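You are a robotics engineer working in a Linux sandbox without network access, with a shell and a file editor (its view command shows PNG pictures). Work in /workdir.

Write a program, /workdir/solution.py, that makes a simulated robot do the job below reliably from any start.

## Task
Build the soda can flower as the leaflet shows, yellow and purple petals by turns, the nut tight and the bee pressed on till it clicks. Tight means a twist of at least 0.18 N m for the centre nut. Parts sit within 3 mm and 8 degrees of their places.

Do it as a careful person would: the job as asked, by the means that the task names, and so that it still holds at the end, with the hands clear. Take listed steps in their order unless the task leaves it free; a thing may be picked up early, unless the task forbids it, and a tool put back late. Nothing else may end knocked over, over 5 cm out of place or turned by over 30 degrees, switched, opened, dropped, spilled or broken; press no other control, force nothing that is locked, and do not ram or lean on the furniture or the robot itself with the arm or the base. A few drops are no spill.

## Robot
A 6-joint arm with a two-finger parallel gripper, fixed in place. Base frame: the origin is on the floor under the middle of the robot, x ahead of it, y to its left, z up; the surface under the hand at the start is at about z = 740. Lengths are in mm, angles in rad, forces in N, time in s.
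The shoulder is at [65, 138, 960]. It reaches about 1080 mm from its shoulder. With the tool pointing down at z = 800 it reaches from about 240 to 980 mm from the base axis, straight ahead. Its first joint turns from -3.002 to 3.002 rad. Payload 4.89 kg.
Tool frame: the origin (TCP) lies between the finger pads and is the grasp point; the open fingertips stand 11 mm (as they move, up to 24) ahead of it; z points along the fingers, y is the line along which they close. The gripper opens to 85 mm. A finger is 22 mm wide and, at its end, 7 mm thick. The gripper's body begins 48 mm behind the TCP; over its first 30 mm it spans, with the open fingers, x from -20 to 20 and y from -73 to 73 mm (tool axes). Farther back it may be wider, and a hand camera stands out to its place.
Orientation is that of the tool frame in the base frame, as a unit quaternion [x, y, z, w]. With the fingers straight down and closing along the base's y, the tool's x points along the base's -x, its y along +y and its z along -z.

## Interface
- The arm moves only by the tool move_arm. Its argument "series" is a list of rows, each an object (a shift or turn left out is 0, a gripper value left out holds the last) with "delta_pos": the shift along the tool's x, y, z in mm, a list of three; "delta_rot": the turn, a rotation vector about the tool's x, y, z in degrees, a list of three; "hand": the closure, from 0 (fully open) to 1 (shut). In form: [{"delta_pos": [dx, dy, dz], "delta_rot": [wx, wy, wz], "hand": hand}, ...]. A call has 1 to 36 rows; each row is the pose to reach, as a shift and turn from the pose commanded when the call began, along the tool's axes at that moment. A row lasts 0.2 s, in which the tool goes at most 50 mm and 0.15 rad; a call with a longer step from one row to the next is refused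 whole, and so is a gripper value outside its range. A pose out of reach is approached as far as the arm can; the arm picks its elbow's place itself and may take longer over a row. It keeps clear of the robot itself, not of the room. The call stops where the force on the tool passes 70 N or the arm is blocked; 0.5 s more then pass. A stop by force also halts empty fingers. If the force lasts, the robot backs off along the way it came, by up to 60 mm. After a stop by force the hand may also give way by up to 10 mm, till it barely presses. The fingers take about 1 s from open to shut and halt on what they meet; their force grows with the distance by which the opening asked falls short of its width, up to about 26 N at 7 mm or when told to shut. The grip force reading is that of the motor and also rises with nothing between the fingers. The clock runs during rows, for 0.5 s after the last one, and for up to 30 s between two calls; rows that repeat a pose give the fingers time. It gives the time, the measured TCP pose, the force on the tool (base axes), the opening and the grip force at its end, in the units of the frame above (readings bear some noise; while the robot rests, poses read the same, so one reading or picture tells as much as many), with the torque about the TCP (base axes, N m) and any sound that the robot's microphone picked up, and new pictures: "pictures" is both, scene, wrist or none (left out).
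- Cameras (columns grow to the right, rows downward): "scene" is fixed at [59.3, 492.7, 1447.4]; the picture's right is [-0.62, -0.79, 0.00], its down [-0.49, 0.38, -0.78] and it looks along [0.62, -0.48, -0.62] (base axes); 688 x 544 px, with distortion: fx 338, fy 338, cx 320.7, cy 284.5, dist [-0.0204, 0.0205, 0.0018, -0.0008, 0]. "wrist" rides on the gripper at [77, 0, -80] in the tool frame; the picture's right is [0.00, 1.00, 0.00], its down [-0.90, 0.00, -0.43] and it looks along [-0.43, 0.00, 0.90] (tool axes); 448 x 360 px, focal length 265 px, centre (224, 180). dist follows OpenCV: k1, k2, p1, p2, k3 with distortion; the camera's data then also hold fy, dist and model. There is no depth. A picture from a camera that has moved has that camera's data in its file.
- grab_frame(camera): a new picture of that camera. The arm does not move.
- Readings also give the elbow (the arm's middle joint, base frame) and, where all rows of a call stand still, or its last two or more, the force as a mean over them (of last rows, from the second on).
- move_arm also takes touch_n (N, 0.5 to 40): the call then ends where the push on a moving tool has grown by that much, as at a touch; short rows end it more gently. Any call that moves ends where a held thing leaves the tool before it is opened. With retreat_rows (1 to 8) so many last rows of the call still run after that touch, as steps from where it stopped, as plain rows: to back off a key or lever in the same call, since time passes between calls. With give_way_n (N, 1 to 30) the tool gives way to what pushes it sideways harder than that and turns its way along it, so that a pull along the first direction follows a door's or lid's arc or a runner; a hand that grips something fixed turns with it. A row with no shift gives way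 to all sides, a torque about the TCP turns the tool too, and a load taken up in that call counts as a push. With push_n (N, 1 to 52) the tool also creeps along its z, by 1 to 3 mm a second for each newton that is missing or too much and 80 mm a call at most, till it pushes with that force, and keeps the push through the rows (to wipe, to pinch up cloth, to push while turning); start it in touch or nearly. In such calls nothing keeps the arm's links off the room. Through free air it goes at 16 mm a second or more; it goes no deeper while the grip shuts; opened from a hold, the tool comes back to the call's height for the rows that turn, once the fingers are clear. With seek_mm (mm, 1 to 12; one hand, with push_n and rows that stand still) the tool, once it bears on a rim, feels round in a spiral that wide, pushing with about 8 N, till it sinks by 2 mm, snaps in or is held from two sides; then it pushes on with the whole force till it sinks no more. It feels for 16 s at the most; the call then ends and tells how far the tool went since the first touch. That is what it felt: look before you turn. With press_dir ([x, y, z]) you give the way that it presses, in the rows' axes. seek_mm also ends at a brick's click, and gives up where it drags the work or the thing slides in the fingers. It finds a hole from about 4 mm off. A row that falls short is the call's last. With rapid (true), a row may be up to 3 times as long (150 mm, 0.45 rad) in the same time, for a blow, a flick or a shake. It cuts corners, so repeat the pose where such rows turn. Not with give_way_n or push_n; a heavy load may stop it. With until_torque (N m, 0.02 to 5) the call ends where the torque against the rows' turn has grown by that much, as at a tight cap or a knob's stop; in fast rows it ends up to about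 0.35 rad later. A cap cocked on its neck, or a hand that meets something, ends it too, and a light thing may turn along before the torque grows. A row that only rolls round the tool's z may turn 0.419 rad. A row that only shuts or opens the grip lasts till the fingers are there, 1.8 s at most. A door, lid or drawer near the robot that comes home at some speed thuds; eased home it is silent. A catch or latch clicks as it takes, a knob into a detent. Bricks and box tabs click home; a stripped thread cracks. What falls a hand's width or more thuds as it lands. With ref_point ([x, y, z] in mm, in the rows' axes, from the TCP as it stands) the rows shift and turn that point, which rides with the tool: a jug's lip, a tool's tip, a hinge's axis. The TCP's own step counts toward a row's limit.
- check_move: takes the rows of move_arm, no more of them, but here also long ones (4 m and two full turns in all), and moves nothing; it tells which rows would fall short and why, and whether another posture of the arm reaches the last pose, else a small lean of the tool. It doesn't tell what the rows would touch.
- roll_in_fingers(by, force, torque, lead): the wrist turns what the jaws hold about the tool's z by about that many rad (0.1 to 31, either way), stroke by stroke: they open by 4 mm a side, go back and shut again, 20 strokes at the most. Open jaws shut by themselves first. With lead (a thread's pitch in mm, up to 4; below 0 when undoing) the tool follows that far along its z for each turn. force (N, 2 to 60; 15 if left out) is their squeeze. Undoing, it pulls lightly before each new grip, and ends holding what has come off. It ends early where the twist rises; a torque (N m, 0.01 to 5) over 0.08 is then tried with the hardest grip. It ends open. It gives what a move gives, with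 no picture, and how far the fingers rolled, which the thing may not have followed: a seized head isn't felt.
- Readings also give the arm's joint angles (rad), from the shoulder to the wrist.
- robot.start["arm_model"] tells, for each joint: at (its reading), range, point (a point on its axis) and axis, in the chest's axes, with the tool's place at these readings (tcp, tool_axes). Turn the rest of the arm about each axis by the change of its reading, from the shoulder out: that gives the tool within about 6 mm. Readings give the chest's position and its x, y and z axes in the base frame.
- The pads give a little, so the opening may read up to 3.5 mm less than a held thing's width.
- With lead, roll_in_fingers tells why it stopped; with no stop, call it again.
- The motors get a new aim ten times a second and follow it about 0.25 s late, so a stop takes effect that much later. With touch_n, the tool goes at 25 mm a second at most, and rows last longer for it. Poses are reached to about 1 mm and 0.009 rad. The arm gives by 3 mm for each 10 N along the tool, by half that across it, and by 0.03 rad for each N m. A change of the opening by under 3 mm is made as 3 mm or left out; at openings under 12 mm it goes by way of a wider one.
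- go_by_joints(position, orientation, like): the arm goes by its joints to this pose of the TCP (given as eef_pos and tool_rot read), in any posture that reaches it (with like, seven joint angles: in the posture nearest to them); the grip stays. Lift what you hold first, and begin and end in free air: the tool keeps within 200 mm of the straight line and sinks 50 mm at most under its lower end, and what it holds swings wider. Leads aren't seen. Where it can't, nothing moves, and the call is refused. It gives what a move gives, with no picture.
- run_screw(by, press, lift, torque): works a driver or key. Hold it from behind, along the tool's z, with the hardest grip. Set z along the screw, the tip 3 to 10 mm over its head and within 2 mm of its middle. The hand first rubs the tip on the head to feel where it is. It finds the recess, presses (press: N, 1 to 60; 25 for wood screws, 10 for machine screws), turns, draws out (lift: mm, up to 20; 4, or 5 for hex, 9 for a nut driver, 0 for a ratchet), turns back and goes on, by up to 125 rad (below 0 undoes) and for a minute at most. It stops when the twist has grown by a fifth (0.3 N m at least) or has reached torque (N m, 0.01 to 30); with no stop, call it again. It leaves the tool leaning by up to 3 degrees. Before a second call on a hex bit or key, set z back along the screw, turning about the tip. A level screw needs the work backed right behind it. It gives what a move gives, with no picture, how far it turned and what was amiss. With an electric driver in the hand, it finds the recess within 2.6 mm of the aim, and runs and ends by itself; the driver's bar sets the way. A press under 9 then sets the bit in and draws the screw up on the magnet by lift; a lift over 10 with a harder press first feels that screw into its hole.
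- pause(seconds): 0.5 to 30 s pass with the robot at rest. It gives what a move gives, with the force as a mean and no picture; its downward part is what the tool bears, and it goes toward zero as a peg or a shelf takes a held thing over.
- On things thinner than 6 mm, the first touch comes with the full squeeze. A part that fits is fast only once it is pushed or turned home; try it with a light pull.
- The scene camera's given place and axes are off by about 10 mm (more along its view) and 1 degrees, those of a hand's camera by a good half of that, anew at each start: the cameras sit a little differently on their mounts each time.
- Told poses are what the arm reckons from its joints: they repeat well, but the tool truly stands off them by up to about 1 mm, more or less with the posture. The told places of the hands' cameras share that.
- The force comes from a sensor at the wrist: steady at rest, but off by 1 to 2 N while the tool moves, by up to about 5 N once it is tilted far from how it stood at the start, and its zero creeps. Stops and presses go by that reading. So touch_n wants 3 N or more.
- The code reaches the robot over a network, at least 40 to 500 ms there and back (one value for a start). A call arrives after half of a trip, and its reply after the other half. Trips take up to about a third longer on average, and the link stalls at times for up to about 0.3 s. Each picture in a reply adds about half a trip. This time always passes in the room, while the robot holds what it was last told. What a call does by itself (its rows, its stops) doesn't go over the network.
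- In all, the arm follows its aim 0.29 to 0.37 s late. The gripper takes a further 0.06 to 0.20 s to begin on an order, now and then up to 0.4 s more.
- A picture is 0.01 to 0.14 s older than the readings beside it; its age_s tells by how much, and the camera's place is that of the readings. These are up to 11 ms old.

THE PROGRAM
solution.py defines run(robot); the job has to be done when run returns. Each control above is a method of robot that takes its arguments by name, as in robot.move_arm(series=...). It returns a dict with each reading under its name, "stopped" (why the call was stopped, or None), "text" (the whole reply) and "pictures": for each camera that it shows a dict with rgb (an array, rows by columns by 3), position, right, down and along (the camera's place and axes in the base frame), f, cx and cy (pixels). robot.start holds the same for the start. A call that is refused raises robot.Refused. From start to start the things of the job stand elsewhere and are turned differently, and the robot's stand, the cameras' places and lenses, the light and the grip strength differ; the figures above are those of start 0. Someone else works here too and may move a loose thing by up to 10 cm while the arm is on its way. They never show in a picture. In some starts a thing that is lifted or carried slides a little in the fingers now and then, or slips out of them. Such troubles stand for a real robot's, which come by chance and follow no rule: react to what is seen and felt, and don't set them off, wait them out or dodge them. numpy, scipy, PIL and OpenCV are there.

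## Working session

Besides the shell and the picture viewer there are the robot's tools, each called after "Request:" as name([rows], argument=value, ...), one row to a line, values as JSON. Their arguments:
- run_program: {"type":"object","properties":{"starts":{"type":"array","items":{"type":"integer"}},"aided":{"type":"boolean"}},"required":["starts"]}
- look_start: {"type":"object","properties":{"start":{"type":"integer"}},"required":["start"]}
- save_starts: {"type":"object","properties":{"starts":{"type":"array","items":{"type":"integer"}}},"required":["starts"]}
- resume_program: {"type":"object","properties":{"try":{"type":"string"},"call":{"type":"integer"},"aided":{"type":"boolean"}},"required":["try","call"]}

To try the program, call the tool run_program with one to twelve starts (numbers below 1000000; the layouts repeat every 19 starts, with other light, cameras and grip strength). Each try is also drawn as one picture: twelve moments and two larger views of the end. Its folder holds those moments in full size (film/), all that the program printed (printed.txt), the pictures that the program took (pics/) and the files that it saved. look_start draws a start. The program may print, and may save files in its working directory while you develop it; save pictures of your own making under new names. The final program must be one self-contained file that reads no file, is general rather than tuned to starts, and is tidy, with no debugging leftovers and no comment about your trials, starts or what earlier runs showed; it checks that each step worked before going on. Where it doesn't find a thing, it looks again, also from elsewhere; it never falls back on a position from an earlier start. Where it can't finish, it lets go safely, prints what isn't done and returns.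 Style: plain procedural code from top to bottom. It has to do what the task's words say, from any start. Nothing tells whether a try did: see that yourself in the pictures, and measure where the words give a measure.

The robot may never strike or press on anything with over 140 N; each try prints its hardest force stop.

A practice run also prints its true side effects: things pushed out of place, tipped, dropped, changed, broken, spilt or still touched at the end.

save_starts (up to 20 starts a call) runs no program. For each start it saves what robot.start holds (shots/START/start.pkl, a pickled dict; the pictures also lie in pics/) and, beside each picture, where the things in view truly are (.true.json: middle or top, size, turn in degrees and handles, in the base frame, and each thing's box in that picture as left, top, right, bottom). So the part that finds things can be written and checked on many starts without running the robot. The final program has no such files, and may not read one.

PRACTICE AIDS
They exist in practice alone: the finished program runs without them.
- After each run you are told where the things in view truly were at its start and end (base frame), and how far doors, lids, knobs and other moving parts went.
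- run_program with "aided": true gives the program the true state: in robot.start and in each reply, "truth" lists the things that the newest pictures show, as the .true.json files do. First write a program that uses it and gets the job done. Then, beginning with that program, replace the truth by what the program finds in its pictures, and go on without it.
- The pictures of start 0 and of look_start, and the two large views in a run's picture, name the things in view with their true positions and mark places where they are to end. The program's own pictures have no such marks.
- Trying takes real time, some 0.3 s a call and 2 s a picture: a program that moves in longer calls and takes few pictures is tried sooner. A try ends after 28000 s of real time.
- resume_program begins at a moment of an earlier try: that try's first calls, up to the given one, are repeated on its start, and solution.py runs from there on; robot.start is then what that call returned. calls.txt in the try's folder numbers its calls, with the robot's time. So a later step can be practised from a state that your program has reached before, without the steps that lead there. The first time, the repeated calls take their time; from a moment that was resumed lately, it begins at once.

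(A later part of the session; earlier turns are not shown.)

```bash
cd /workdir && cat src/80_run.py src/60_plan.py
```

```text
# ---------------------------------------------------------------- the job

def steps_left():
    """The names and kinds of the parts that the leaflet still asks for, in its order."""
    steps = [("hub" if kind == "hub" else kind + str(seat), kind) for kind, seat in STACK]
    steps += [(index, colour) for first, colour in enumerate(PETALS) for index in range(first, 10, 2)]
    steps += [(kind, kind) for kind in SEATS]
    return [step for step in steps if step[0] not in state.built]


def gets_covered(part):
    """Whether the finished flower would be in the way of taking this part."""
    if part.kind not in (*PETALS, *SEATS) or apart(part.pose[0], state.stand) > 230 or len(steps_left()) < 4:
        return False
    return choose_grip(part, None, whole_flower())[1] > min(choose_grip(part)[1], 150) + 14


def tidy_up():
    """Stands tumbled parts up, and moves parts that lie too near the stand."""
    while True:
        tumbled = sorted((part for part in state.loose if part.kind in TUMBLED), key=lambda part: choose_grip(part)[1])
        part = tumbled[0] if tumbled else next(filter(gets_covered, state.loose), None)
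        if part is None or not tumbled and state.shifts > 12:
            return
        shift_part(part)


def do_step(name, kind):
    """Builds in one part of this kind, or first lays it so that it can be."""
    parts = [part for part in state.loose if part.kind == kind]
    if not parts:
        raise Setback("no " + kind + " is in sight")
    places = places_for(kind)
    part = min(parts, key=lambda part: min(choose_grip(part, places)[1], 200) + 0.01 * apart(part.pose[0], state.stand))
    if choose_grip(part, places)[0] is None:
        shift_part(part)
        tidy_up()
        return
    pick_up(part, places)
    if kind in PETALS:
        set_petal(part)
    elif kind == "nut":
        screw_nut(part)
    elif kind == "bee":
        press_bee(part)
    else:
        stack_ring(part, name, SEATS["dome"] if kind == "dome" else STACK[len(state.built)][1])
    if "nut" in state.built:
        state.straight = straighten_petals()
    elif "hub" in state.built:
        find_flower()


def free_the_hand():
    """Sets down what is still in the hand."""
    if state.load and finger_gap() > 8:
        rise()
        put_down()
    state.load = None


def look_afresh():
    """Finds the flower and all loose parts."""
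    if state.axis is None:
        get_bearings()
        find_flower()
    else:
        views = look_round()
        find_flower()
        take_stock(views)
        complete_stock(views)


def build():
    """Does the leaflet's steps; after a setback it looks round and goes on from what it sees."""
    setbacks, lost = [], True
    while lost or steps_left():
        try:
            if lost:
                free_the_hand()
                look_afresh()
                tidy_up()
                lost = False
            else:
                do_step(*steps_left()[0])
        except Setback as setback:
            print("Setback:", setback)
            lost = True
            setbacks.append((len(state.built), str(setback)))
            if len(setbacks) > 20 or setbacks.count(setbacks[-1]) > 3:
                raise Stuck(setback)


def run(robot):
    state.robot, state.shoulder = robot, np.array(robot.start["chest position"]) + [60, 0, 0]
    state.mount, state.tint, state.axis, state.stand, state.obstacles = np.zeros(6), None, None, 0 * UP, cKDTree([0 * UP])
    state.built, state.loose, state.load, state.failed = {}, [], None, []
    state.clicks, state.shifts, state.straight = 0, 0, False
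    take_reply(robot.start)
    try:
        build()
        print("The flower is built." if state.straight else "Not done: a petal stands crooked in its slot.")
    except (Stuck, robot.Refused) as trouble:
        print("Stopped because", trouble)
        print("Not done:", ", ".join(kind for _, kind in steps_left()) or "the last check")
    try:
        free_the_hand()
    except (Stuck, Setback, robot.Refused) as trouble:
        print("On letting go:", trouble)
    rise()
# ---------------------------------------------------------------- keeping clear

ROOMY = 10.0


def spheres_of(kind, pose):
    bulk = np.array(SHAPES[kind].bulk, float)
    return np.column_stack([bulk[:, :3] @ pose[1].T + pose[0], bulk[:, 3]])


def footprint(spheres, margin):
    mask = np.zeros(GRID.shape[:2], np.uint8)
    for sphere in spheres:
        cv2.circle(mask, [int(index) for index in cell_of(sphere)[::-1]], round((sphere[3] + margin) / CELL), 1, -1)
    return mask > 0


def scenery(without=None, built=None):
    """Spheres round the stand, what is built on it and the loose parts."""
    things = [("stand", (state.stand, np.eye(3)))]
    things += [(kind, shifted(pose, state.stand)) for kind, pose in (state.built.values() if built is None else built)]
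    things += [(part.kind, part.pose) for part in state.loose if part is not without]
    return np.vstack([spheres_of(kind, pose) for kind, pose in things])


def map_obstacles():
    """Fills racks, leaning leaflets, the wall and all unknown things with points."""
    table = state.table
    solid = table.top & ~table.bare
    rack = morph(solid & table.wood & ~table.big, cv2.MORPH_OPEN, 6)
    for part in state.loose:
        rack &= part.kind in PETALS or ~footprint(spheres_of(part.kind, part.pose), 8 if part.kind in TUMBLED else 14)
    other = solid & ~footprint(scenery(), 14) & ~morph(rack, cv2.MORPH_DILATE, 18)
    near_clutter = morph(table.big & table.wood, cv2.MORPH_DILATE, 150) & ~morph(table.big, cv2.MORPH_DILATE, 18)
    slim = morph(other & near_clutter & morph(table.top, cv2.MORPH_ERODE, 48), cv2.MORPH_OPEN, 6)
    other = morph(other, cv2.MORPH_OPEN, 12) | morph(slim, cv2.MORPH_DILATE, 18)
    paper = other & table.big & (cv2.blur(table.white.astype(np.float32), (9, 9)) > 0.25)
    height = np.where(other, 910.0, np.where(rack, 758.0, 0.0))
    depth = np.zeros(paper.shape[1])
    for row in range(len(paper)):
        depth = (depth + CELL) * other[row]
        height[row] = np.where(paper[row], np.minimum(TABLE_Z + 1.8 * depth, 1020), height[row])
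    wall = np.nonzero(table.bare.any(1))[0].max() + 2
    height[wall:wall + 1] = 1400
    tops = np.column_stack([GRID[height > 0][:, :2], height[height > 0]])
    rim = height - cv2.erode(height, np.ones((3, 3), np.uint8)) > 15
    sides = [GRID[rim & (height > z)] + (z - TABLE_Z) * UP for z in range(750, 1400, 10)]
    state.obstacles = cKDTree(np.vstack([tops, *sides, [(0, 0, 0)]]))


def hand_spheres(gap):
    """Spheres round the hand in the tool frame; the first twelve are the fingertips."""
    half, tip = gap / 2, fingertip(gap)
    spheres = [(x, s * (half + 3.5), tip - z, 3.5) for s in (-1, 1) for x in (-7.5, 0, 7.5) for z in (3.5, 11)]
    for s in (-1, 1):
        spheres += [(x, s * (half + 7), tip - 22, 7) for x in (-5, 5)]
        spheres += [(0, s * (half + 12), tip - 38, 13), (0, s * max(half + 16, 38), -38, 18),
                    (0, s * (40 + 0.15 * gap), -62, 22), (0, s * 18, -68, 22)]
    return np.array(spheres + [(0, 0, z, 42) for z in (-112, -145, -180, -212)] + [(82, 0, -92, 27), (52, 0, -104, 20)])


def clearance(pose, gap, spheres, load=None):
    """Room in mm round hand, wrist and load at a tool pose; below zero where it collides or is out of reach."""
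    p, R = pose
    _, last, spare, links = arm_posture(p, R)
    if spare < 0 or abs(last) > 172:
        return -1000.0
    body = hand_spheres(gap) if load is None else np.vstack([hand_spheres(gap), load])
    centres = np.vstack([p + body[:, :3] @ R.T, links])
    room = np.minimum(state.obstacles.query(centres, distance_upper_bound=120)[0], centres[:, 2] - TABLE_Z)
    room = np.minimum(room, (cdist(centres, spheres[:, :3]) - spheres[:, 3]).min(1)) - np.r_[body[:, 3], [60] * len(links)]
    room[:12] = np.where(room[:12] < 2, 4 * room[:12] + 4, room[:12] + 10)
    return room.min()


def within_reach(pose, z, pull=0.0):
    """The pose lifted to the height z and drawn towards the robot until the arm reaches it."""
    inward = -unit(level(pose[0] - state.shoulder, 0))
    p = level(pose[0], max(z, pose[0][2])) + pull * inward
    for _ in range(25):
        if -np.inf < arm_posture(p, pose[1])[2] < 12:
            p = p + 12 * inward
    return p, pose[1]


def way_out(pose, back, z, pull):
    """Via poses that draw a low hand back along its fingers and then lift it to the height z."""
    drawn = backed(pose, back * (pose[0][2] < 900))
    return [drawn, within_reach(drawn, z, pull)]


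def pace(leg):
    """The length of a row on this leg: short where the hand is low and near the stand."""
    near = any(p[2] < 960 and apart(p, state.stand) < 280 for p, _ in poses_between(*leg))
    return 24.0 if near else 45.0


def travel(goal, gap=None, look=False):
    """Goes to a tool pose by the first way that has room; tells whether the arm got there."""
    start, spheres = state.aim, scenery()
    width = max(finger_gap(), gap or 0)
    load = spheres_of(state.load.kind, state.load.held) if state.load else None
    wanted = min(18, clearance(start, width, spheres, load) - 1, clearance(goal, width, spheres, load) - 1)
    ways = [[]] + [way_out(start, backs[0], z, pull) + way_out(goal, backs[1], z, pull)[::-1]
                   for backs in ((0, 0), (130, 0), (0, 130), (130, 130))
                   for pull in (0, 60, 160) for z in (max(start[0][2], goal[0][2], 880), 1010, 1070)]
    best_room, best_legs = -np.inf, None
    for way in ways:
        corners = [start]
        for via in way:
            if min(np.linalg.norm(via[0] - other[0]) for other in (corners[-1], goal)) > 3:
                corners.append(via)
        legs = list(zip(corners, corners[1:] + [goal]))
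        room = min(clearance(pose, width, spheres, load) for leg in legs for pose in poses_between(*leg, step=18))
        if room > best_room:
            best_room, best_legs = room, legs
        if room >= wanted:
            break
    poses = [pose for leg in best_legs for pose in poses_between(*leg, pace(leg)) + [leg[1]]]
    return best_room > min(wanted, 0) - 3 and run_poses(poses, gap=gap, look=look)


def roomiest(options, room_of):
    """Of (penalty, choice) pairs the choice with the least penalty, counting lack of room as one too."""
    best_cost, best = np.inf, None
    for penalty, choice in sorted(options, key=lambda option: option[0]):
        if penalty >= best_cost:
            break
        room = room_of(choice)
        if room > 0 and penalty + 3 * max(0.0, ROOMY - room) < best_cost:
            best_cost, best = penalty + 3 * max(0.0, ROOMY - room), choice
    return best, best_cost


def in_shade(target, towards_eye, spheres):
    """Whether one of the spheres hides the target from this direction."""
    offsets = spheres[:, :3] - target
    along = offsets @ towards_eye
    return ((along > 35) & (np.linalg.norm(offsets - along[:, None] * towards_eye, axis=1) < spheres[:, 3] + 16)).any()


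def viewpoint(target, towards_eye, distance, gap=85):
    """A free tool pose whose camera looks at the target from about this direction, past the flower if it is on the table."""
    options, spheres = [], scenery()
    for yaw in range(-180, 180, 20):
        for pitch in (-30, -18, -6, 6, 18, 28):
            R = downward(yaw, pitch)
            back = -R @ CAMERA_AXES[:, 2]
            penalty = angle_between(back, towards_eye) + 0.04 * swing(R, state.aim[1]) + 70 * (target[2] < 790 and in_shade(target, back, spheres))
            options += [(penalty + 0.15 * extra, (target + (distance + extra) * back - R @ CAMERA_AT, R)) for extra in (0, 50, 110)]
    return roomiest(options, lambda pose: clearance(pose, gap, spheres) - 10)[0]


# ---------------------------------------------------------------- the flower's plan

STACK = [("spacer", 52), ("leaves", 68), ("spacer", 80), ("leaves", 96), ("spacer", 108), ("calyx", 124), ("hub", 140)]
SEATS = {"dome": 153.5, "nut": 167.5, "bee": 184.0}


def slot_pose(index, hub):
    return compose(hub, (SLOT_RADIUS * spoke(36 * index) + HUB_THICK * UP, attitude(36 * index)))


def whole_flower():
    """All parts up to the petals at their places, relative to the stand."""
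    stack = [(kind, (z * UP, attitude(state.axis))) for kind, z in STACK]
    return stack + [(PETALS[index % 2], slot_pose(index, stack[-1][1])) for index in range(10)]


def hub_pose():
    return shifted(state.built["hub"][1], state.stand)


def places_for(kind):
    """The poses on the flower that the part may take now, each with its name."""
    if kind in PETALS:
        return [(index, slot_pose(index, hub_pose())) for index in range(PETALS.index(kind), 10, 2) if index not in state.built]
    yaw = heading(hub_pose()[1][:, 0]) if "hub" in state.built else state.axis
    period = 72 if kind == "bee" else SHAPES[kind].period or 12
    return [(kind, (level(state.stand, STEM_TOP + 5), attitude(yaw + offset))) for offset in range(0, 360, period)]


def grips_for(part, to_place):
    """Tool poses in the part's frame by which it can be taken, each with a penalty.

    Between its neighbours on the hub a petal has room only with the fingers in line with its blade.
    """
    shape = SHAPES[part.kind]
    tip = fingertip(shape.width)
    if part.kind in PETALS:
        yaws = [(side + offset, abs(offset) / 2) for side in (90, 270) for offset in (0, -12, 12)]
        yaws = yaws if to_place else [(yaw, 0) for yaw in range(0, 360, 15)]
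    elif part.kind == "leaves":
        yaws = [(side + offset, abs(offset) / 3) for side in (0, 180) for offset in (0, -15, 15, -30, 30)]
    elif part.kind == "bee":
        yaws = [(0, 0), (180, 0)]
    else:
        yaws = [(yaw, 0) for yaw in range(0, 360, 12)]
    grips = []
    for pitch in (0, -10, 10, -20, 20):
        point = (shape.tips + max(0.0, 11 * np.sin(np.radians(abs(pitch))) - 1)) * UP
        for yaw, penalty in yaws:
            R = downward(yaw, pitch)
            grips.append((penalty + abs(pitch) * (1.0 if part.kind in PETALS else 2.5), (point - tip * R[:, 2], R)))
    return grips


def turning_grips(part):
    """Like grips_for, for a tumbled part; the camera has to be on the side that comes up."""
    shape, grips = SHAPES[part.kind], []
    for back, edge in shape.turns:
        up = unit(part.pose[1][2] - (part.pose[1][2] @ back) * back)
        for rank, lean in enumerate(np.radians(shape.leans)):
            z, wide = -np.cos(lean) * up - np.sin(lean) * back, np.cos(lean) * back - np.sin(lean) * up
            point = edge * back + (shape.tips + 22 * np.sin(lean)) * up + 11 * wide
            grips += [(3 * rank + 40 * (1 - s), (point - fingertip(shape.width) * z, np.column_stack([s * wide, np.cross(z, s * wide), z])))
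                      for s in (-1, 1)]
    return grips


def failures_near(pose, distance):
    return sum(np.linalg.norm(pose[0] - tried[0]) < distance and swing(pose[1], tried[1]) < 25 for tried in state.failed)


def grip_room(part, grip, spheres):
    tool = compose(part.pose, grip)
    return min(clearance(backed(tool, distance), SHAPES[part.kind].opening, spheres) for distance in (0, 15, 35, 60))


def place_room(kind, tool, spheres):
    gap = SHAPES[kind].opening if kind in (*PETALS, *TUMBLED) else SHAPES[kind].width
    return min(clearance(shifted(tool, height * UP), gap, spheres) for height in (1, 30))


def choose_grip(part, places=None, built=None):
    """The best grip that has room on the table and, if places are given, at one of them; and its cost."""
    spheres = scenery(part, built)

    def room_of(grip):
        room = grip_room(part, grip, spheres)
        if room > 0 and places and not any(place_room(part.kind, compose(pose, grip), spheres) > 0 for _, pose in places):
            return -1.0
        return room

    def awkwardness(grip):
        tool = compose(part.pose, grip)
        return abs(arm_posture(*tool)[1]) / 60 + 15 * failures_near(tool, 15)

    grips = turning_grips(part) if part.kind in TUMBLED else grips_for(part, bool(places))
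    return roomiest([(penalty + awkwardness(grip), grip) for penalty, grip in grips], room_of)


def elbow_room(without=None):
    """For each place on the table, a penalty for being cramped, near the flower or awkward to reach; and the bare room round it."""
    bare = state.table.bare & ~footprint(scenery(without), 0)
    room = cv2.distanceTransform(np.pad(bare, 1).astype(np.uint8), cv2.DIST_L2, 5)[1:-1, 1:-1] * CELL
    return (np.maximum(0, 105 - room) + np.maximum(0, 290 - np.linalg.norm(GRID - state.stand, axis=2))
            + np.maximum(0, abs(np.hypot(GRID[..., 0], GRID[..., 1]) - 600) - 200)) / 2, room


def free_spots():
    """Bare places on the table, each with a penalty."""
    penalty, room = elbow_room()
    cost = np.where(room > 45, np.linalg.norm(GRID - state.aim[0], axis=2) / 25 + penalty, np.inf)[::7, ::7].ravel()
    return [(cost[index], GRID[::7, ::7].reshape(-1, 3)[index]) for index in np.argsort(cost)[:50] if cost[index] < np.inf]


def resting_place(part):
    """The best pose in which to set the held part on the table, such that it is easy to take again."""
    shape, spots, spheres, options = SHAPES[part.kind], free_spots(), scenery(), []
    tips = np.array([(x, s * (shape.opening / 2 + 7), fingertip(shape.width)) for x in (-11, 11) for s in (-1, 1)])
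    hull = np.vstack([shape.hull, (tips - part.held[0]) @ part.held[1]])
    for penalty, pitch, roll in shape.downs:
        for yaw in range(0, 360, 20):
            R = attitude(yaw, pitch, roll)
            facing = heading(R[:, 0] if abs(R[2, 2]) > 0.7 else -R[:, 2])
            foot = level(-R @ (shape.hull.mean(0)), 1 - (hull @ R[2]).min())
            if (R @ part.held[1].T)[2, 2] < -0.1:
                options += [(penalty + cost + abs(wrap(facing - heading(spot))) / 20, (spot + foot, R)) for cost, spot in spots]
    return roomiest(options, lambda pose: -1 if failures_near(pose, 120) else place_room(part.kind, compose(pose, inverse(part.held)), spheres))[0]




def pushes_for(part):
    """The ways in which the part can slide to a better place: a penalty, where the fingertips begin, and their stroke."""
    body, others, cramped = spheres_of(part.kind, part.pose), scenery(part), elbow_room(part)[0]
    inland, pushes = morph(state.table.top, cv2.MORPH_ERODE, 40), []

    def room(shift):
        centres = body[:, :3] + shift
        return (np.minimum(state.obstacles.query(centres)[0], (cdist(centres, others[:, :3]) - others[:, 3]).min(1)) - body[:, 3]).min()

    for way in spoke(np.arange(0, 360, 20)):
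        offsets = body[:, :3] - part.pose[0]
        in_lane = abs(offsets @ np.cross(UP, way)) < body[:, 3] + 12
        behind = max([8.0, *(body[:, 3] - offsets @ way)[in_lane]]) + 14
        for length in (30, 60, 100):
            if min(room(s * way) for s in range(10, length + 1, 10)) > min(0, room(0 * way)) - 3 and inland[cell_of(part.pose[0] + length * way)]:
                penalty = cramped[cell_of(part.pose[0] + length * way)] + behind / 3
                pushes.append((penalty, level(part.pose[0] - behind * way, TABLE_Z), (length + min(behind, 30) - 8) * way))
    return pushes


def choose_push(part):
    """The best tool pose from which shut fingers can push the part into the open, and their stroke."""
    options, spheres, others = [], scenery(), scenery(part)
    leans = [(0, 0)] + [(lean, side) for lean in (20, 35, 48) for side in range(0, 360, 30)]
    for penalty, start, stroke in pushes_for(part):
        for lean, side in leans:
            for yaw in range(0, 360, 90):
                R = turn(lean * spoke(side + 90)) @ downward(yaw + (side if lean else heading(stroke)))
                tool = start + (3 + 11 * np.sin(np.radians(lean))) * UP - fingertip(0) * R[:, 2], R
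                options.append((penalty + lean / 3, (tool, stroke)))

    def room_of(push):
        tool, stroke = push
        room = -1 if failures_near(tool, 20) else clearance(tool, 0, spheres)
        return room if room < 0 else min(*[clearance(backed(tool, distance), 0, spheres) for distance in (20, 45, 70)],
                                         *[clearance(shifted(tool, share * stroke), 0, others) for share in (0, 0.3, 0.6, 1)])

    return roomiest(options, room_of)[0]
```

```bash
cd /workdir && cat src/40_parts.py src/x_dev.py
```

```text
# ---------------------------------------------------------------- shapes of the parts
# A ring part's origin is the middle of its underside. A petal's origin is the foot of its
# knob, with z up the knob and x towards the blade.

TABLE_Z, STEM_TOP, HUB_THICK, SLOT_RADIUS, DOME_HOLE = 740.0, 934.0, 14.0, 44.0, 13.0
KNOB_RADIUS, KNOB_HEIGHT = 6.27, 16.45
TAB = np.array([4.77, 2.4, -11.7])
TAB_END = TAB * UP
SLOT = np.array([5.3, 2.75])
STEM_OVER_HUB = 40.8
TAB_AIM = np.array([0.35, 0.0, 1.3])

# Blades as stations along x, with the half width and the height of the edge there.
PETAL_BLADE = ([7, 14, 22, 30, 38, 46, 54, 60, 65, 68], [5.1, 7.7, 11.6, 14.5, 16.05, 15.7, 13.2, 9.5, 5.3, 2.2],
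               [3.1, 5.85, 8.45, 11.05, 13.2, 14.9, 15.85, 16.3, 16.5, 16.5])
LEAF_BLADE = ([14, 22, 30, 38, 46, 54, 60, 65], [6.5, 9.9, 12.6, 14.0, 13.6, 10.7, 7.4, 3.3],
              [4.4, 6.7, 8.8, 10.8, 12.8, 13.3, 13.6, 13.4])
SEPAL_BLADE = [13, 18, 23, 28, 33], [5.3, 6.6, 7.2, 6.9, 5.1], [3.8, 4.7, 5.7, 6.5, 6.8]


def ring(radius, z, count=12, first=0.0):
    return radius * spoke(first + np.arange(count) * 360 / count) + z * UP


def arms(radii, z, count):
    return np.vstack([ring(radius, z, count) for radius in radii])


def arc(radius, z, angles):
    return radius * spoke(angles) + z * UP, spoke(angles + 90)


def circle(radius, z, count=28):
    return arc(radius, z, np.arange(count) * 360 / count)


def flanks(radius, heights, eye):
    """The two sides of an upright cylinder as the eye sees them."""
    aside = np.degrees(np.arccos(min(1.0, radius / np.hypot(eye[0], eye[1]))))
    points = np.array([radius * spoke(heading(eye) + s * aside) + z * UP for s in (-1, 1) for z in heights])
    return points, np.tile(UP, (len(points), 1))


def joined(*curves):
    return np.vstack([c[0] for c in curves]), np.vstack([c[1] for c in curves])


def blade(xs, across, margin=0.0, form=PETAL_BLADE):
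    """Points on a blade; across runs from -1 to 1."""
    stations, halves, heights = form
    return np.array([[x, a * (np.interp(x, stations, halves) + margin), np.interp(x, stations, heights)]
                     for x in xs for a in across])


def knob_outline(eye):
    far_top = arc(KNOB_RADIUS, KNOB_HEIGHT, heading(-eye) + np.linspace(-70, 70, 11))
    near_foot = arc(KNOB_RADIUS, 0.0, heading(eye) + np.linspace(-60, 60, 7))
    return joined(far_top, near_foot, flanks(KNOB_RADIUS, np.linspace(3, 15, 7), eye))


def tab_outline(eye):
    """The edges that bound the tab as the eye sees it, as far as the knob leaves them in sight."""
    points, tangents = [], []
    for axis, along in enumerate(np.eye(3)[[1, 0]]):
        for side in (-1, 1):
            face, facing = side * TAB * np.eye(3)[axis], side * eye[axis] > TAB[axis]
            if facing != (eye[2] < TAB[2]):
                points += [face + TAB_END + s * along * TAB for s in np.linspace(-0.55, 0.55, 7)]
                tangents += [along] * 7
            for end in (-1, 1):
                if facing and end * eye @ along < TAB @ along:
                    points += [face + end * along * TAB + z * UP for z in np.linspace(-10.5, -5, 6)]
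                    tangents += [UP] * 6
    points, tangents = np.reshape(points, (-1, 3)), np.reshape(tangents, (-1, 3))
    passing = points - (eye - points) * points[:, 2:] / np.maximum(eye[2] - points[:, 2:], 1e-6)
    seen = np.hypot(passing[:, 0], passing[:, 1]) > KNOB_RADIUS + 0.8
    return points[seen], tangents[seen]


def blade_edges(xs, form=PETAL_BLADE):
    behind, points, ahead = (blade(xs + step, (-1, 1), 0.0, form) for step in (-2, 0, 2))
    return points, unit(ahead - behind)


def collar_outline(form, count, height):
    """The top of a collar and the edges of the blades round it."""
    points, tangents = blade_edges(np.arange(form[0][0], form[0][-1], 4.0), form)
    blades = [(points @ attitude(yaw).T, tangents @ attitude(yaw).T) for yaw in np.arange(count) * 360 / count]
    return joined(*blades, circle(9, height), circle(4.4, height - 1, 16))


def petal_outline(eye):
    return joined(blade_edges(np.linspace(10, 64, 19)), knob_outline(eye))


def held_petal_outline(eye):
    """What shows of a petal between the fingers: the tab, the knob's rims and the blade."""
    far_top = arc(KNOB_RADIUS, KNOB_HEIGHT, heading(-eye) + np.linspace(-60, 60, 9))
    near_foot = arc(KNOB_RADIUS, 0.0, heading(eye) + np.linspace(-50, 50, 7))
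    return joined(tab_outline(eye), far_top, near_foot, blade_edges(np.linspace(28, 66, 11)))


def slot_outline(index):
    out, along = spoke(36 * index), spoke(36 * index + 90)
    points = [(SLOT_RADIUS + r) * out + s * SLOT[1] * along for r in (-3, -1, 1, 3) for s in (-1, 1)]
    points += [(SLOT_RADIUS + r * SLOT[0]) * out + s * along for r in (-1, 1) for s in (-0.8, 0.8)]
    return np.array(points) + (HUB_THICK - 0.9) * UP, np.array([out] * 8 + [along] * 4)


def hub_outline(eye, free=range(10)):
    points, tangents = circle(54.65, HUB_THICK, 20)
    return joined((points - 4 * tangents, tangents), (points + 4 * tangents, tangents), *map(slot_outline, free))


def slot_window(index, eye):
    """The edges of the patch in which the eye sees through a slot."""
    middle, axes = SLOT_RADIUS * spoke(36 * index), attitude(36 * index)
    eye = (eye - middle) @ axes
    sides = [(x, s * SLOT[1], 0) for x in np.arange(-4.5, 4.6, 0.5) for s in (-1, 1)]
    ends = [(s * SLOT[0], y, 0) for y in (-1.5, -0.5, 0.5, 1.5) for s in (-1, 1)]
    along = np.array([(1.0, 0, 0)] * len(sides) + [(0, 1.0, 0)] * len(ends))
    edges = []
    for z, other in ((HUB_THICK - 1, 0), (0, HUB_THICK - 1)):
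        rim = np.array(sides + ends) + z * UP
        passing = rim + (eye - rim) * (other - z) / (eye[2] - z)
        seen = (abs(passing[:, :2]) < SLOT - 0.8 * along[:, :2]).all(1)
        edges.append((rim[seen] @ axes.T + middle, along[seen] @ axes.T))
    return joined(*edges)


def raised_hub_outline(eye, free):
    """The hub against what lies below it: its rim and the windows of its free slots."""
    points, tangents = circle(54.65, HUB_THICK, 20)
    return joined(*[(points + s * tangents, tangents) for s in (-6.5, -4, 4, 6.5)], *[slot_window(index, eye) for index in free])


def wing_points(grow, count):
    a = np.radians(np.arange(count) * 360 / count)
    return np.vstack([np.column_stack([-1.0 + grow * 7.0 * np.cos(a), side * (12.2 + grow * 10.8 * np.sin(a)),
                                       27.4 + 0 * a]) for side in (-1, 1)])


def bee_outline(eye):
    points = wing_points(1.0, 20)
    tangents = np.vstack([np.roll(wing, 1, 0) - np.roll(wing, -1, 0) for wing in np.split(points, 2)])
    return points, unit(tangents)


def tube_outline(eye):
    """A spacer seen from any side: its flanks, the end that faces the eye and the rim of the other end."""
    near, far = (16.0, 0.0) if eye[2] > 8 else (0.0, 16.0)
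    return joined(flanks(8.5, np.linspace(2, 14, 6), eye), circle(4.4, near, 12), arc(8.5, near, heading(-eye) + np.linspace(-70, 70, 9)),
                  arc(8.5, far, heading(eye) + np.linspace(-70, 70, 9)))


def stand_outline(eye):
    return joined(circle(66.0, 54.0, 48), circle(57.0, 53.0, 32))


def stem_outline(eye):
    top = STEM_TOP - TABLE_Z
    return joined(flanks(4.0, top - np.arange(2, 11, 2), eye), arc(4.0, top - 0.8, heading(-eye) + np.linspace(-80, 80, 13)))


KNOB_MARKS = np.vstack([ring(3.5, z, 4) for z in (4, 9, 14)])
ANY_BUT = {name: " ".join(other for other in PALETTE if other != name) for name in PALETTE}


def slot_match(hub, views):
    """How well the views show a slot's mouth or a knob at each of the hub's ten places."""
    mouth = np.array([(x, y, -0.5) for x in (-3, 0, 3) for y in (-1.5, 1.5)])
    seats = SLOT_RADIUS * spoke(36 * np.arange(10)) + HUB_THICK * UP
    poses = hub[0] + seats @ hub[1].T, np.array([hub[1] @ attitude(36 * index) for index in range(10)])
    return np.maximum(colour_match([(mouth, ANY_BUT["wood"] + " dark")], *poses, views),
                      colour_match([(KNOB_MARKS, "brown black")], *poses, views)).mean()


def petal_marks(colour):
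    return [(KNOB_MARKS, "brown black"),
            (blade((14, 20, 27, 34, 41, 48, 54), (-0.7, -0.25, 0.25, 0.7)), colour + " white"),
            (blade((16, 24, 32, 40, 48, 56, 63), (-1, 1), 3.5), ANY_BUT[colour].replace("white", ""))]


def shape(**facts):
    """What is known of a kind of part.

    marks: groups of points with the colours that they show. outline: its edges, for an eye.
    sure: the least score that counts as a match.
    seeds: colours, height and area of the patch that gives it away; middle: that patch's middle.
    rests: pitch, roll and height of the middle as it may lie; play: how far it may be off that.
    period: the turn after which it looks the same. bulk: spheres (x, y, z, radius) that cover it.
    width, opening, tips: how it is gripped. downs: penalty, pitch and roll for setting it down.
    """
    usual = dict(sure=0.55, middle=0 * UP, rests=[(0, 0, 0)], play=0.0, downs=[(0, 0, 0)], hull=np.zeros((1, 3)))
    return SimpleNamespace(**{**usual, **facts})


SHAPES = {
    "spacer": shape(
        marks=[(ring(7, 16), "wood yellow"), (ring(1.2, 15, 4), "dark"), (ring(19, 8), "table")],
        outline=lambda eye: joined(circle(8.5, 16), circle(4.4, 15, 16)), seeds=[("wood yellow", 9, 120, 700)],
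        period=0, width=16.5, opening=34, tips=5, bulk=[(0, 0, 8, 11)]),
    "leaves": shape(
        marks=[(np.array([(s * x, y, 7) for s in (-1, 1) for x in (30, 40, 50) for y in (-6, 0, 6)]), "green white"),
               (ring(1.2, 11, 4), "dark"),
               (np.array([(x, s * y, 7) for s in (-1, 1) for x, y in ((-45, 21), (-18, 16), (0, 19), (18, 16), (45, 21))]), "table")],
        outline=lambda eye: collar_outline(LEAF_BLADE, 2, 12), seeds=[("green white", 8, 1500, 4200)],
        period=180, width=17.9, opening=34, tips=4, bulk=[(x, 0, 6, 14) for x in range(-56, 57, 16)]),
    "calyx": shape(
        marks=[(arms((17, 23, 29), 9, 5), "green white"), (ring(1.2, 15, 4), "dark"),
               (np.vstack([ring(30, 9, 5, 36), ring(48, 9, 10)]), "table")],
        outline=lambda eye: collar_outline(SEPAL_BLADE, 5, 16), seeds=[("green white", 9, 1500, 4800)],
        period=72, width=17.7, opening=30, tips=9, bulk=[(*point, 13) for point in arms((10, 28), 6, 5)]),
    "hub": shape(
        marks=[(np.vstack([ring(28, 14), ring(46, 14, 10, 18)]), "wood yellow white"),
               (arms((42, 44, 46), 13.5, 10), "dark"), (ring(66, 7, 16), ANY_BUT["wood"])],
        outline=hub_outline, seeds=[("wood white", 12, 7500, 13000)],
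        period=36, width=26, opening=42, tips=16, bulk=[(*point, 7) for point in arms((24, 37, 48), 7, 20)] + [(0, 0, 13, 14)]),
    "dome": shape(
        marks=[(arms((9, 17), 14, 8), "white grey"), (ring(1.2, 13.6, 4), "dark"), (ring(35, 8, 16), "table")],
        outline=lambda eye: joined(circle(4.4, 13.6), circle(21.5, 16)), seeds=[("white grey", 12, 1100, 3200)],
        period=0, width=52, opening=68, tips=3, bulk=[(*point, 13) for point in ring(15, 8, 6)]),
    "nut": shape(
        marks=[(ring(10, 14), "brown"), (ring(1.2, 13.5, 4), "dark"), (ring(23, 8, 16), "table")],
        outline=lambda eye: joined(circle(13.7, 14, 36), circle(4.2, 14, 16)), seeds=[("brown black", 9, 450, 1300)],
        period=0, width=27.5, opening=44, tips=6.5, bulk=[(0, 0, 7, 15)]),
    "bee": shape(
        marks=[(wing_points(0.55, 8), "white grey"), (ring(1.8, 21, 5) + [11.6, 0, 0], "dark"),
               (ring(1.8, 21, 5) + [-9.5, 0, 0], "yellow wood"), (ring(34, 20, 16), "table")],
        outline=bee_outline, seeds=[("white yellow", 26, 120, 1300)],
        period=360, width=47.6, opening=66, tips=12, bulk=[(0, y, 22, 12) for y in (-13, 0, 13)] + [(0, 0, 8, 10)]),
    "stand": shape(
        marks=[(ring(62, 54, 24), "clay brown"), (arms((25, 45), 52, 8), "grey")],
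        outline=stand_outline, seeds=[("clay", 50, 11000, 20000)], period=0,
        bulk=[(*point, 14) for z, rim in ((14, 44), (40, 52)) for point in arms((25, rim), z, 20)] + [(0, 0, z, 5) for z in range(60, 191, 10)]),
}
PETAL = dict(period=360, width=12.7, bulk=[(0, 0, 9, 8), (0, 0, -6, 6)] + [(*point, 6) for point in blade(range(16, 68, 10), (-0.6, 0.6))],
             hull=np.vstack([blade(PETAL_BLADE[0], (-1, 1)), ring(KNOB_RADIUS, 0), ring(KNOB_RADIUS, KNOB_HEIGHT),
                             [TAB * (x, y, 1) for x in (-1, 1) for y in (-1, 1)]]))
for colour in ("yellow", "purple"):
    SHAPES[colour] = shape(
        **PETAL, marks=petal_marks(colour), outline=petal_outline, seeds=[(colour, 22, 250, 2200)], middle=np.array([38, 0, 12]),
        rests=[(3, 0, 31), (4, 0, 22), (22, 0, 10), (42, 0, -2)], play=1.0, opening=18.5, tips=8.5, downs=[(0, 22, 0)])

# Tumbled parts are gripped from a side that is to come up. turns: that side, and how far along it
# the fingers begin. leans: how the tool may lean to it. tips: height of the fingers' lowest corner.
SHAPES["petal on its side"] = shape(
    **PETAL, outline=lambda eye: joined(petal_outline(eye), tab_outline(eye)),
    marks=[(KNOB_MARKS, "brown black"), (np.array([(x, 0, z) for x in (-2.5, 2.5) for z in (-9, -6, -3)]), "wood"),
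           (np.array([(-13, 0, -10), (-13, 0, -4), (-13, 0, 13), (-13, 0, 19), (13, 0, 19), (0, 0, 26)]), "table"),
           (np.array([(x, 0, z) for x in (-9, 9) for z in (-10, -6)] + [(0, 0, -17)]), ANY_BUT["wood"]),
           (blade((22, 32, 42, 52), (-0.6, 0, 0.6)), "yellow purple white dark")],
    seeds=[("wood", 8, 40, 330), ("brown", 8, 80, 400)], middle=2 * UP, rests=[(-13.6, roll, 6.3) for roll in (-90, 90)], play=0.3,
    sure=0.35, opening=19, turns=[(UP, 9.5)], leans=(5, 2, 8), tips=-5.2,
    downs=[(3 * abs(roll), 20 - abs(roll) / 2, roll) for roll in (-13, -9, -5, 5, 9, 13)] + [(200, -13.6, roll) for roll in (-90, 90)])
SHAPES["overturned petal"] = shape(
    **{**PETAL, "width": 9.6}, outline=lambda eye: joined(blade_edges(np.linspace(14, 64, 18)), tab_outline(eye)),
    marks=[(blade((16, 24, 32, 40, 48, 56), (-0.6, 0, 0.6)), "white grey wood"), (ring(1.5, -9, 4), "wood white"),
           (ring(5.5, 9, 8), "brown black wood"), (blade((20, 30, 40, 50, 60, 72), (-1, 1), 4.5), "table")],
    seeds=[("white grey", 5, 700, 2200)], middle=np.array([38, 0, 12]), rests=[(0, 180, 4.5)], play=0.3,
    opening=17, turns=[(spoke(90), -5), (spoke(-90), -5)], leans=(20, 12, 28), tips=-2,
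    downs=[(abs(roll) - 90, -13.6, roll) for roll in (-115, -105, -95, 95, 105, 115)])
SHAPES["spacer on its side"] = shape(
    marks=[(np.vstack([ring(5, z, 4, 45) for z in (2.5, 13.5)]), "wood yellow"), (ring(0.8, 0, 3), "dark wood"),
           (np.array([(x, 0, z) for x in (-15, 15) for z in (-5, 8, 21)] + [(0, 0, -9), (0, 0, 25)]), "table")],
    outline=tube_outline, seeds=[("wood yellow", 9, 120, 700)], middle=8 * UP, rests=[(0, 90, 8.5)], period=180,
    sure=0.62, width=16.5, opening=30, turns=[(UP, 0.5), (-UP, -15.5)], leans=(30, 22, 38), tips=-6.7, bulk=[(0, 0, 8, 11)],
    downs=[(0, 0, 0), (0, 0, 180), (200, 0, 90)], hull=np.vstack([ring(8.5, 0), ring(8.5, 16)]))




# ---- development wrapper
import pickle as _pk, time as _tm, os as _os, copy as _cp, traceback as _tb
_L = SimpleNamespace(n=0, fit=0, f=None, truth={})
def _log(*a):
    if _L.f is None: _L.f = open('log.txt', 'w')
    print(*a, file=_L.f, flush=True)
def _r(v, d=1): return '(' + ' '.join(('%.' + str(d) + 'f') % x for x in np.ravel(v)) + ')'
def _ypr(R): return Rotation.from_matrix(R).as_euler('ZYX', degrees=True)
def _ps(pose): return _r(pose[0]) + _r(_ypr(pose[1]))
class _Robot:
    def __init__(s, r): s.r = r; s.start = r.start; s.Refused = r.Refused
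    def __getattr__(s, name):
        def call(**k):
            rep = getattr(s.r, name)(**k); _L.n += 1
            heard = [l for l in rep['text'].split('\n') if l.startswith('heard')]
            st = (rep['stopped'] or '')[:110]
            if st.startswith('the force on the tool changed'): st = 'TOUCH'
            R = Rotation.from_quat(rep['tool_rot']).as_matrix() @ TOOL_DOWN
            _log('    #%d %.0fs' % (_L.n, rep['time_s']), name[:4], 'T' if 'touch_n' in k else '', _r(rep['eef_pos']), _r(_ypr(R), 0), 'F', _r(rep['wrist_force']), 'g', rep['finger_gap'], 'PIC' if rep.get('pictures') else '', st, *heard)
            if rep.get('pictures'):
                q = dict(rep); q['pictures'] = {'wrist': dict(rep['pictures']['wrist'])}
                q['pictures']['wrist']['rgb'] = cv2.imencode('.png', q['pictures']['wrist']['rgb'])[1]
                q['mount'], q['tint'] = state.mount, state.tint
                _pk.dump(q, open('r%03d.pkl' % _L.n, 'wb'))
            _L.last = rep
            return rep
        return call
def _wrap(name, before=None, after=None):
    f = globals()[name]
    def g(*a, **k):
        if before: before(*a, **k)
        out = f(*a, **k)
        if after: after(out, *a, **k)
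        return out
    globals()[name] = g
def _tv(out, reply): out.n = _L.n if reply is _L.last else -1; out.truth = reply.get('truth', [])
_wrap('take_view', after=_tv)
def _near(views, p):
    T = [t for v in views for t in getattr(v, 'truth', [])]
    if not T: return ''
    t = min(T, key=lambda t: np.linalg.norm(np.array(t['centre']) - p))
    return 'truth %s %s yaw %s tilt %s' % (t['name'][:8], _r(t['centre']), t.get('yaw'), t.get('tilt')) if np.linalg.norm(np.array(t['centre']) - p) < 60 else ''
def _fp(out, outline, guess, views, *a, **k):
    _L.last_fit = out; _L.best = max(getattr(_L, 'best', 0), out[0])
    if getattr(_L, 'quiet', 0): return
    _pk.dump([(v.n, project(v, visible_outline(outline, out[1], v)[0])) for v in views], open('f%03d_%d.pkl' % (_L.n, _L.fit), 'wb')); _L.fit += 1
    _log('   fit%d' % (_L.fit - 1), 'share %.2f' % out[0], _ps(out[1]), 'moved', _r(out[1][0] - guess[0]), _r(Rotation.from_matrix(out[1][1] @ guess[1].T).as_rotvec(degrees=True)))
_wrap('fit_pose', after=_fp)
def _q(d):
    def f(*a, **k): _L.quiet = getattr(_L, 'quiet', 0) + d
    return f
for _n in ('find_parts', 'calibrate', 'track_hub', 'check_hold', 'tab_offset'): _wrap(_n, _q(1), _q(-1))
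_wrap('calibrate', after=lambda out, *a: _log('  calib', len(out[0]), round(out[1], 2), _r(state.mount, 2)))
_wrap('take_stock', after=lambda out, *a: _log('  stock', *['%s%s%.2f' % (p.kind[:3], _r(p.pose[0], 0), p.score) for p in state.loose]))
_wrap('recheck', after=lambda out, part, views: _log('  recheck %.2f' % part.score, _near(views, middle_of(part.kind, part.pose))))
_wrap('check_hold', lambda part, v: setattr(_L, 'best', 0) or part.clearness == 0.3 and _log('  held before', _ps((part.gripped[0], TOOL_DOWN @ part.gripped[1]))), lambda out, part, v: _log('  held after ', _ps((part.held[0], TOOL_DOWN @ part.held[1])), '%.2f %.2f' % (_L.best, part.clearness)))
_wrap('measure_part', after=lambda out, kind, pose, views: kind in TUMBLED and not getattr(_L, 'quiet', 0) and _log('  measure', kind, '%.2f' % out[0], _ps(out[1])))
_wrap('look_closer', after=lambda out, v: _log('  closer', *['%s%s%.2f' % (p.kind, _ps(p.pose), p.score) for p in state.loose if p.kind in TUMBLED], 'missing', list(filter(is_missing, SHAPES))))
_wrap('resting_place', after=lambda out, part: _log('  resting', out and _ps(out)))
_wrap('count_petals', after=lambda out, v: _log('  slots', ''.join(state.built[i][0][0] if i in state.built else '.' for i in range(10))))
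_wrap('stem_top', after=lambda out, v: _log('  stem', _r(out - state.stand)))
_wrap('track_flower', after=lambda out, views: _log('  track', out, _ps(hub_pose()) if 'hub' in state.built else _r(state.stand), _near(views, level(state.stand, 890 if 'hub' in state.built else 837))))
_wrap('tab_offset', after=lambda out, *a: _log('  tab', _r(out, 2), '%.2f' % _L.last_fit[0], _ps(_L.last_fit[1])))
_wrap('touch_stem', after=lambda out, *a: _log('  touched %.2f' % out, 'predicted %.2f' % (STEM_TOP - (state.aim[1] @ (state.load.held[0] + state.load.held[1] @ TAB_END))[2])))
_wrap('is_seated', _q(1), lambda out, name, v: (_q(-1)(), _log('  seated', name, out)))
_wrap('edge_share', _q(1), _q(-1))
_wrap('crooked_petals', _q(1), lambda out, v: (_q(-1)(), _log('  crooked', *map(_ps, out))))
_wrap('look_at', after=lambda out, m, *a: _log('  look_at', _r(m), out and state.loose[-1].kind + _ps(state.loose[-1].pose) + '%.2f' % state.loose[-1].score))
def _ck():
    _pk.dump({k: v for k, v in vars(state).items() if k not in ('robot', 'reply')}, open('ck%03d.pkl' % _L.n, 'wb'))
_wrap('do_step', lambda name, kind: (_log('STEP', name, kind, '#%d' % _L.n), _ck()))
_wrap('shift_part', lambda part: (_log('SHIFT', part.kind, _ps(part.pose), '#%d' % _L.n), _ck()))
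_wrap('pick_up', lambda part, *a: _log(' pick', part.kind, _ps(part.pose)))
for _n in ('look_closer', 'put_down', 'push_out', 'press_petal', 'look_afresh', 'tidy_up', 'find_flower', 'thread', 'set_petal', 'let_go'): _wrap(_n, lambda *a, _n=_n: _log(' ' + _n))
_print = print
def print(*a, **k):
    _print(*a, **k)
    if 'file' not in k: _log('PRINT', *a)
_run = run
def run(robot):
    try: _run(_Robot(robot))
    except Exception: _log(_tb.format_exc()); _print(_tb.format_exc()[-600:])
    _print('calls', _L.n, 'time', _L.last['time_s'])
```

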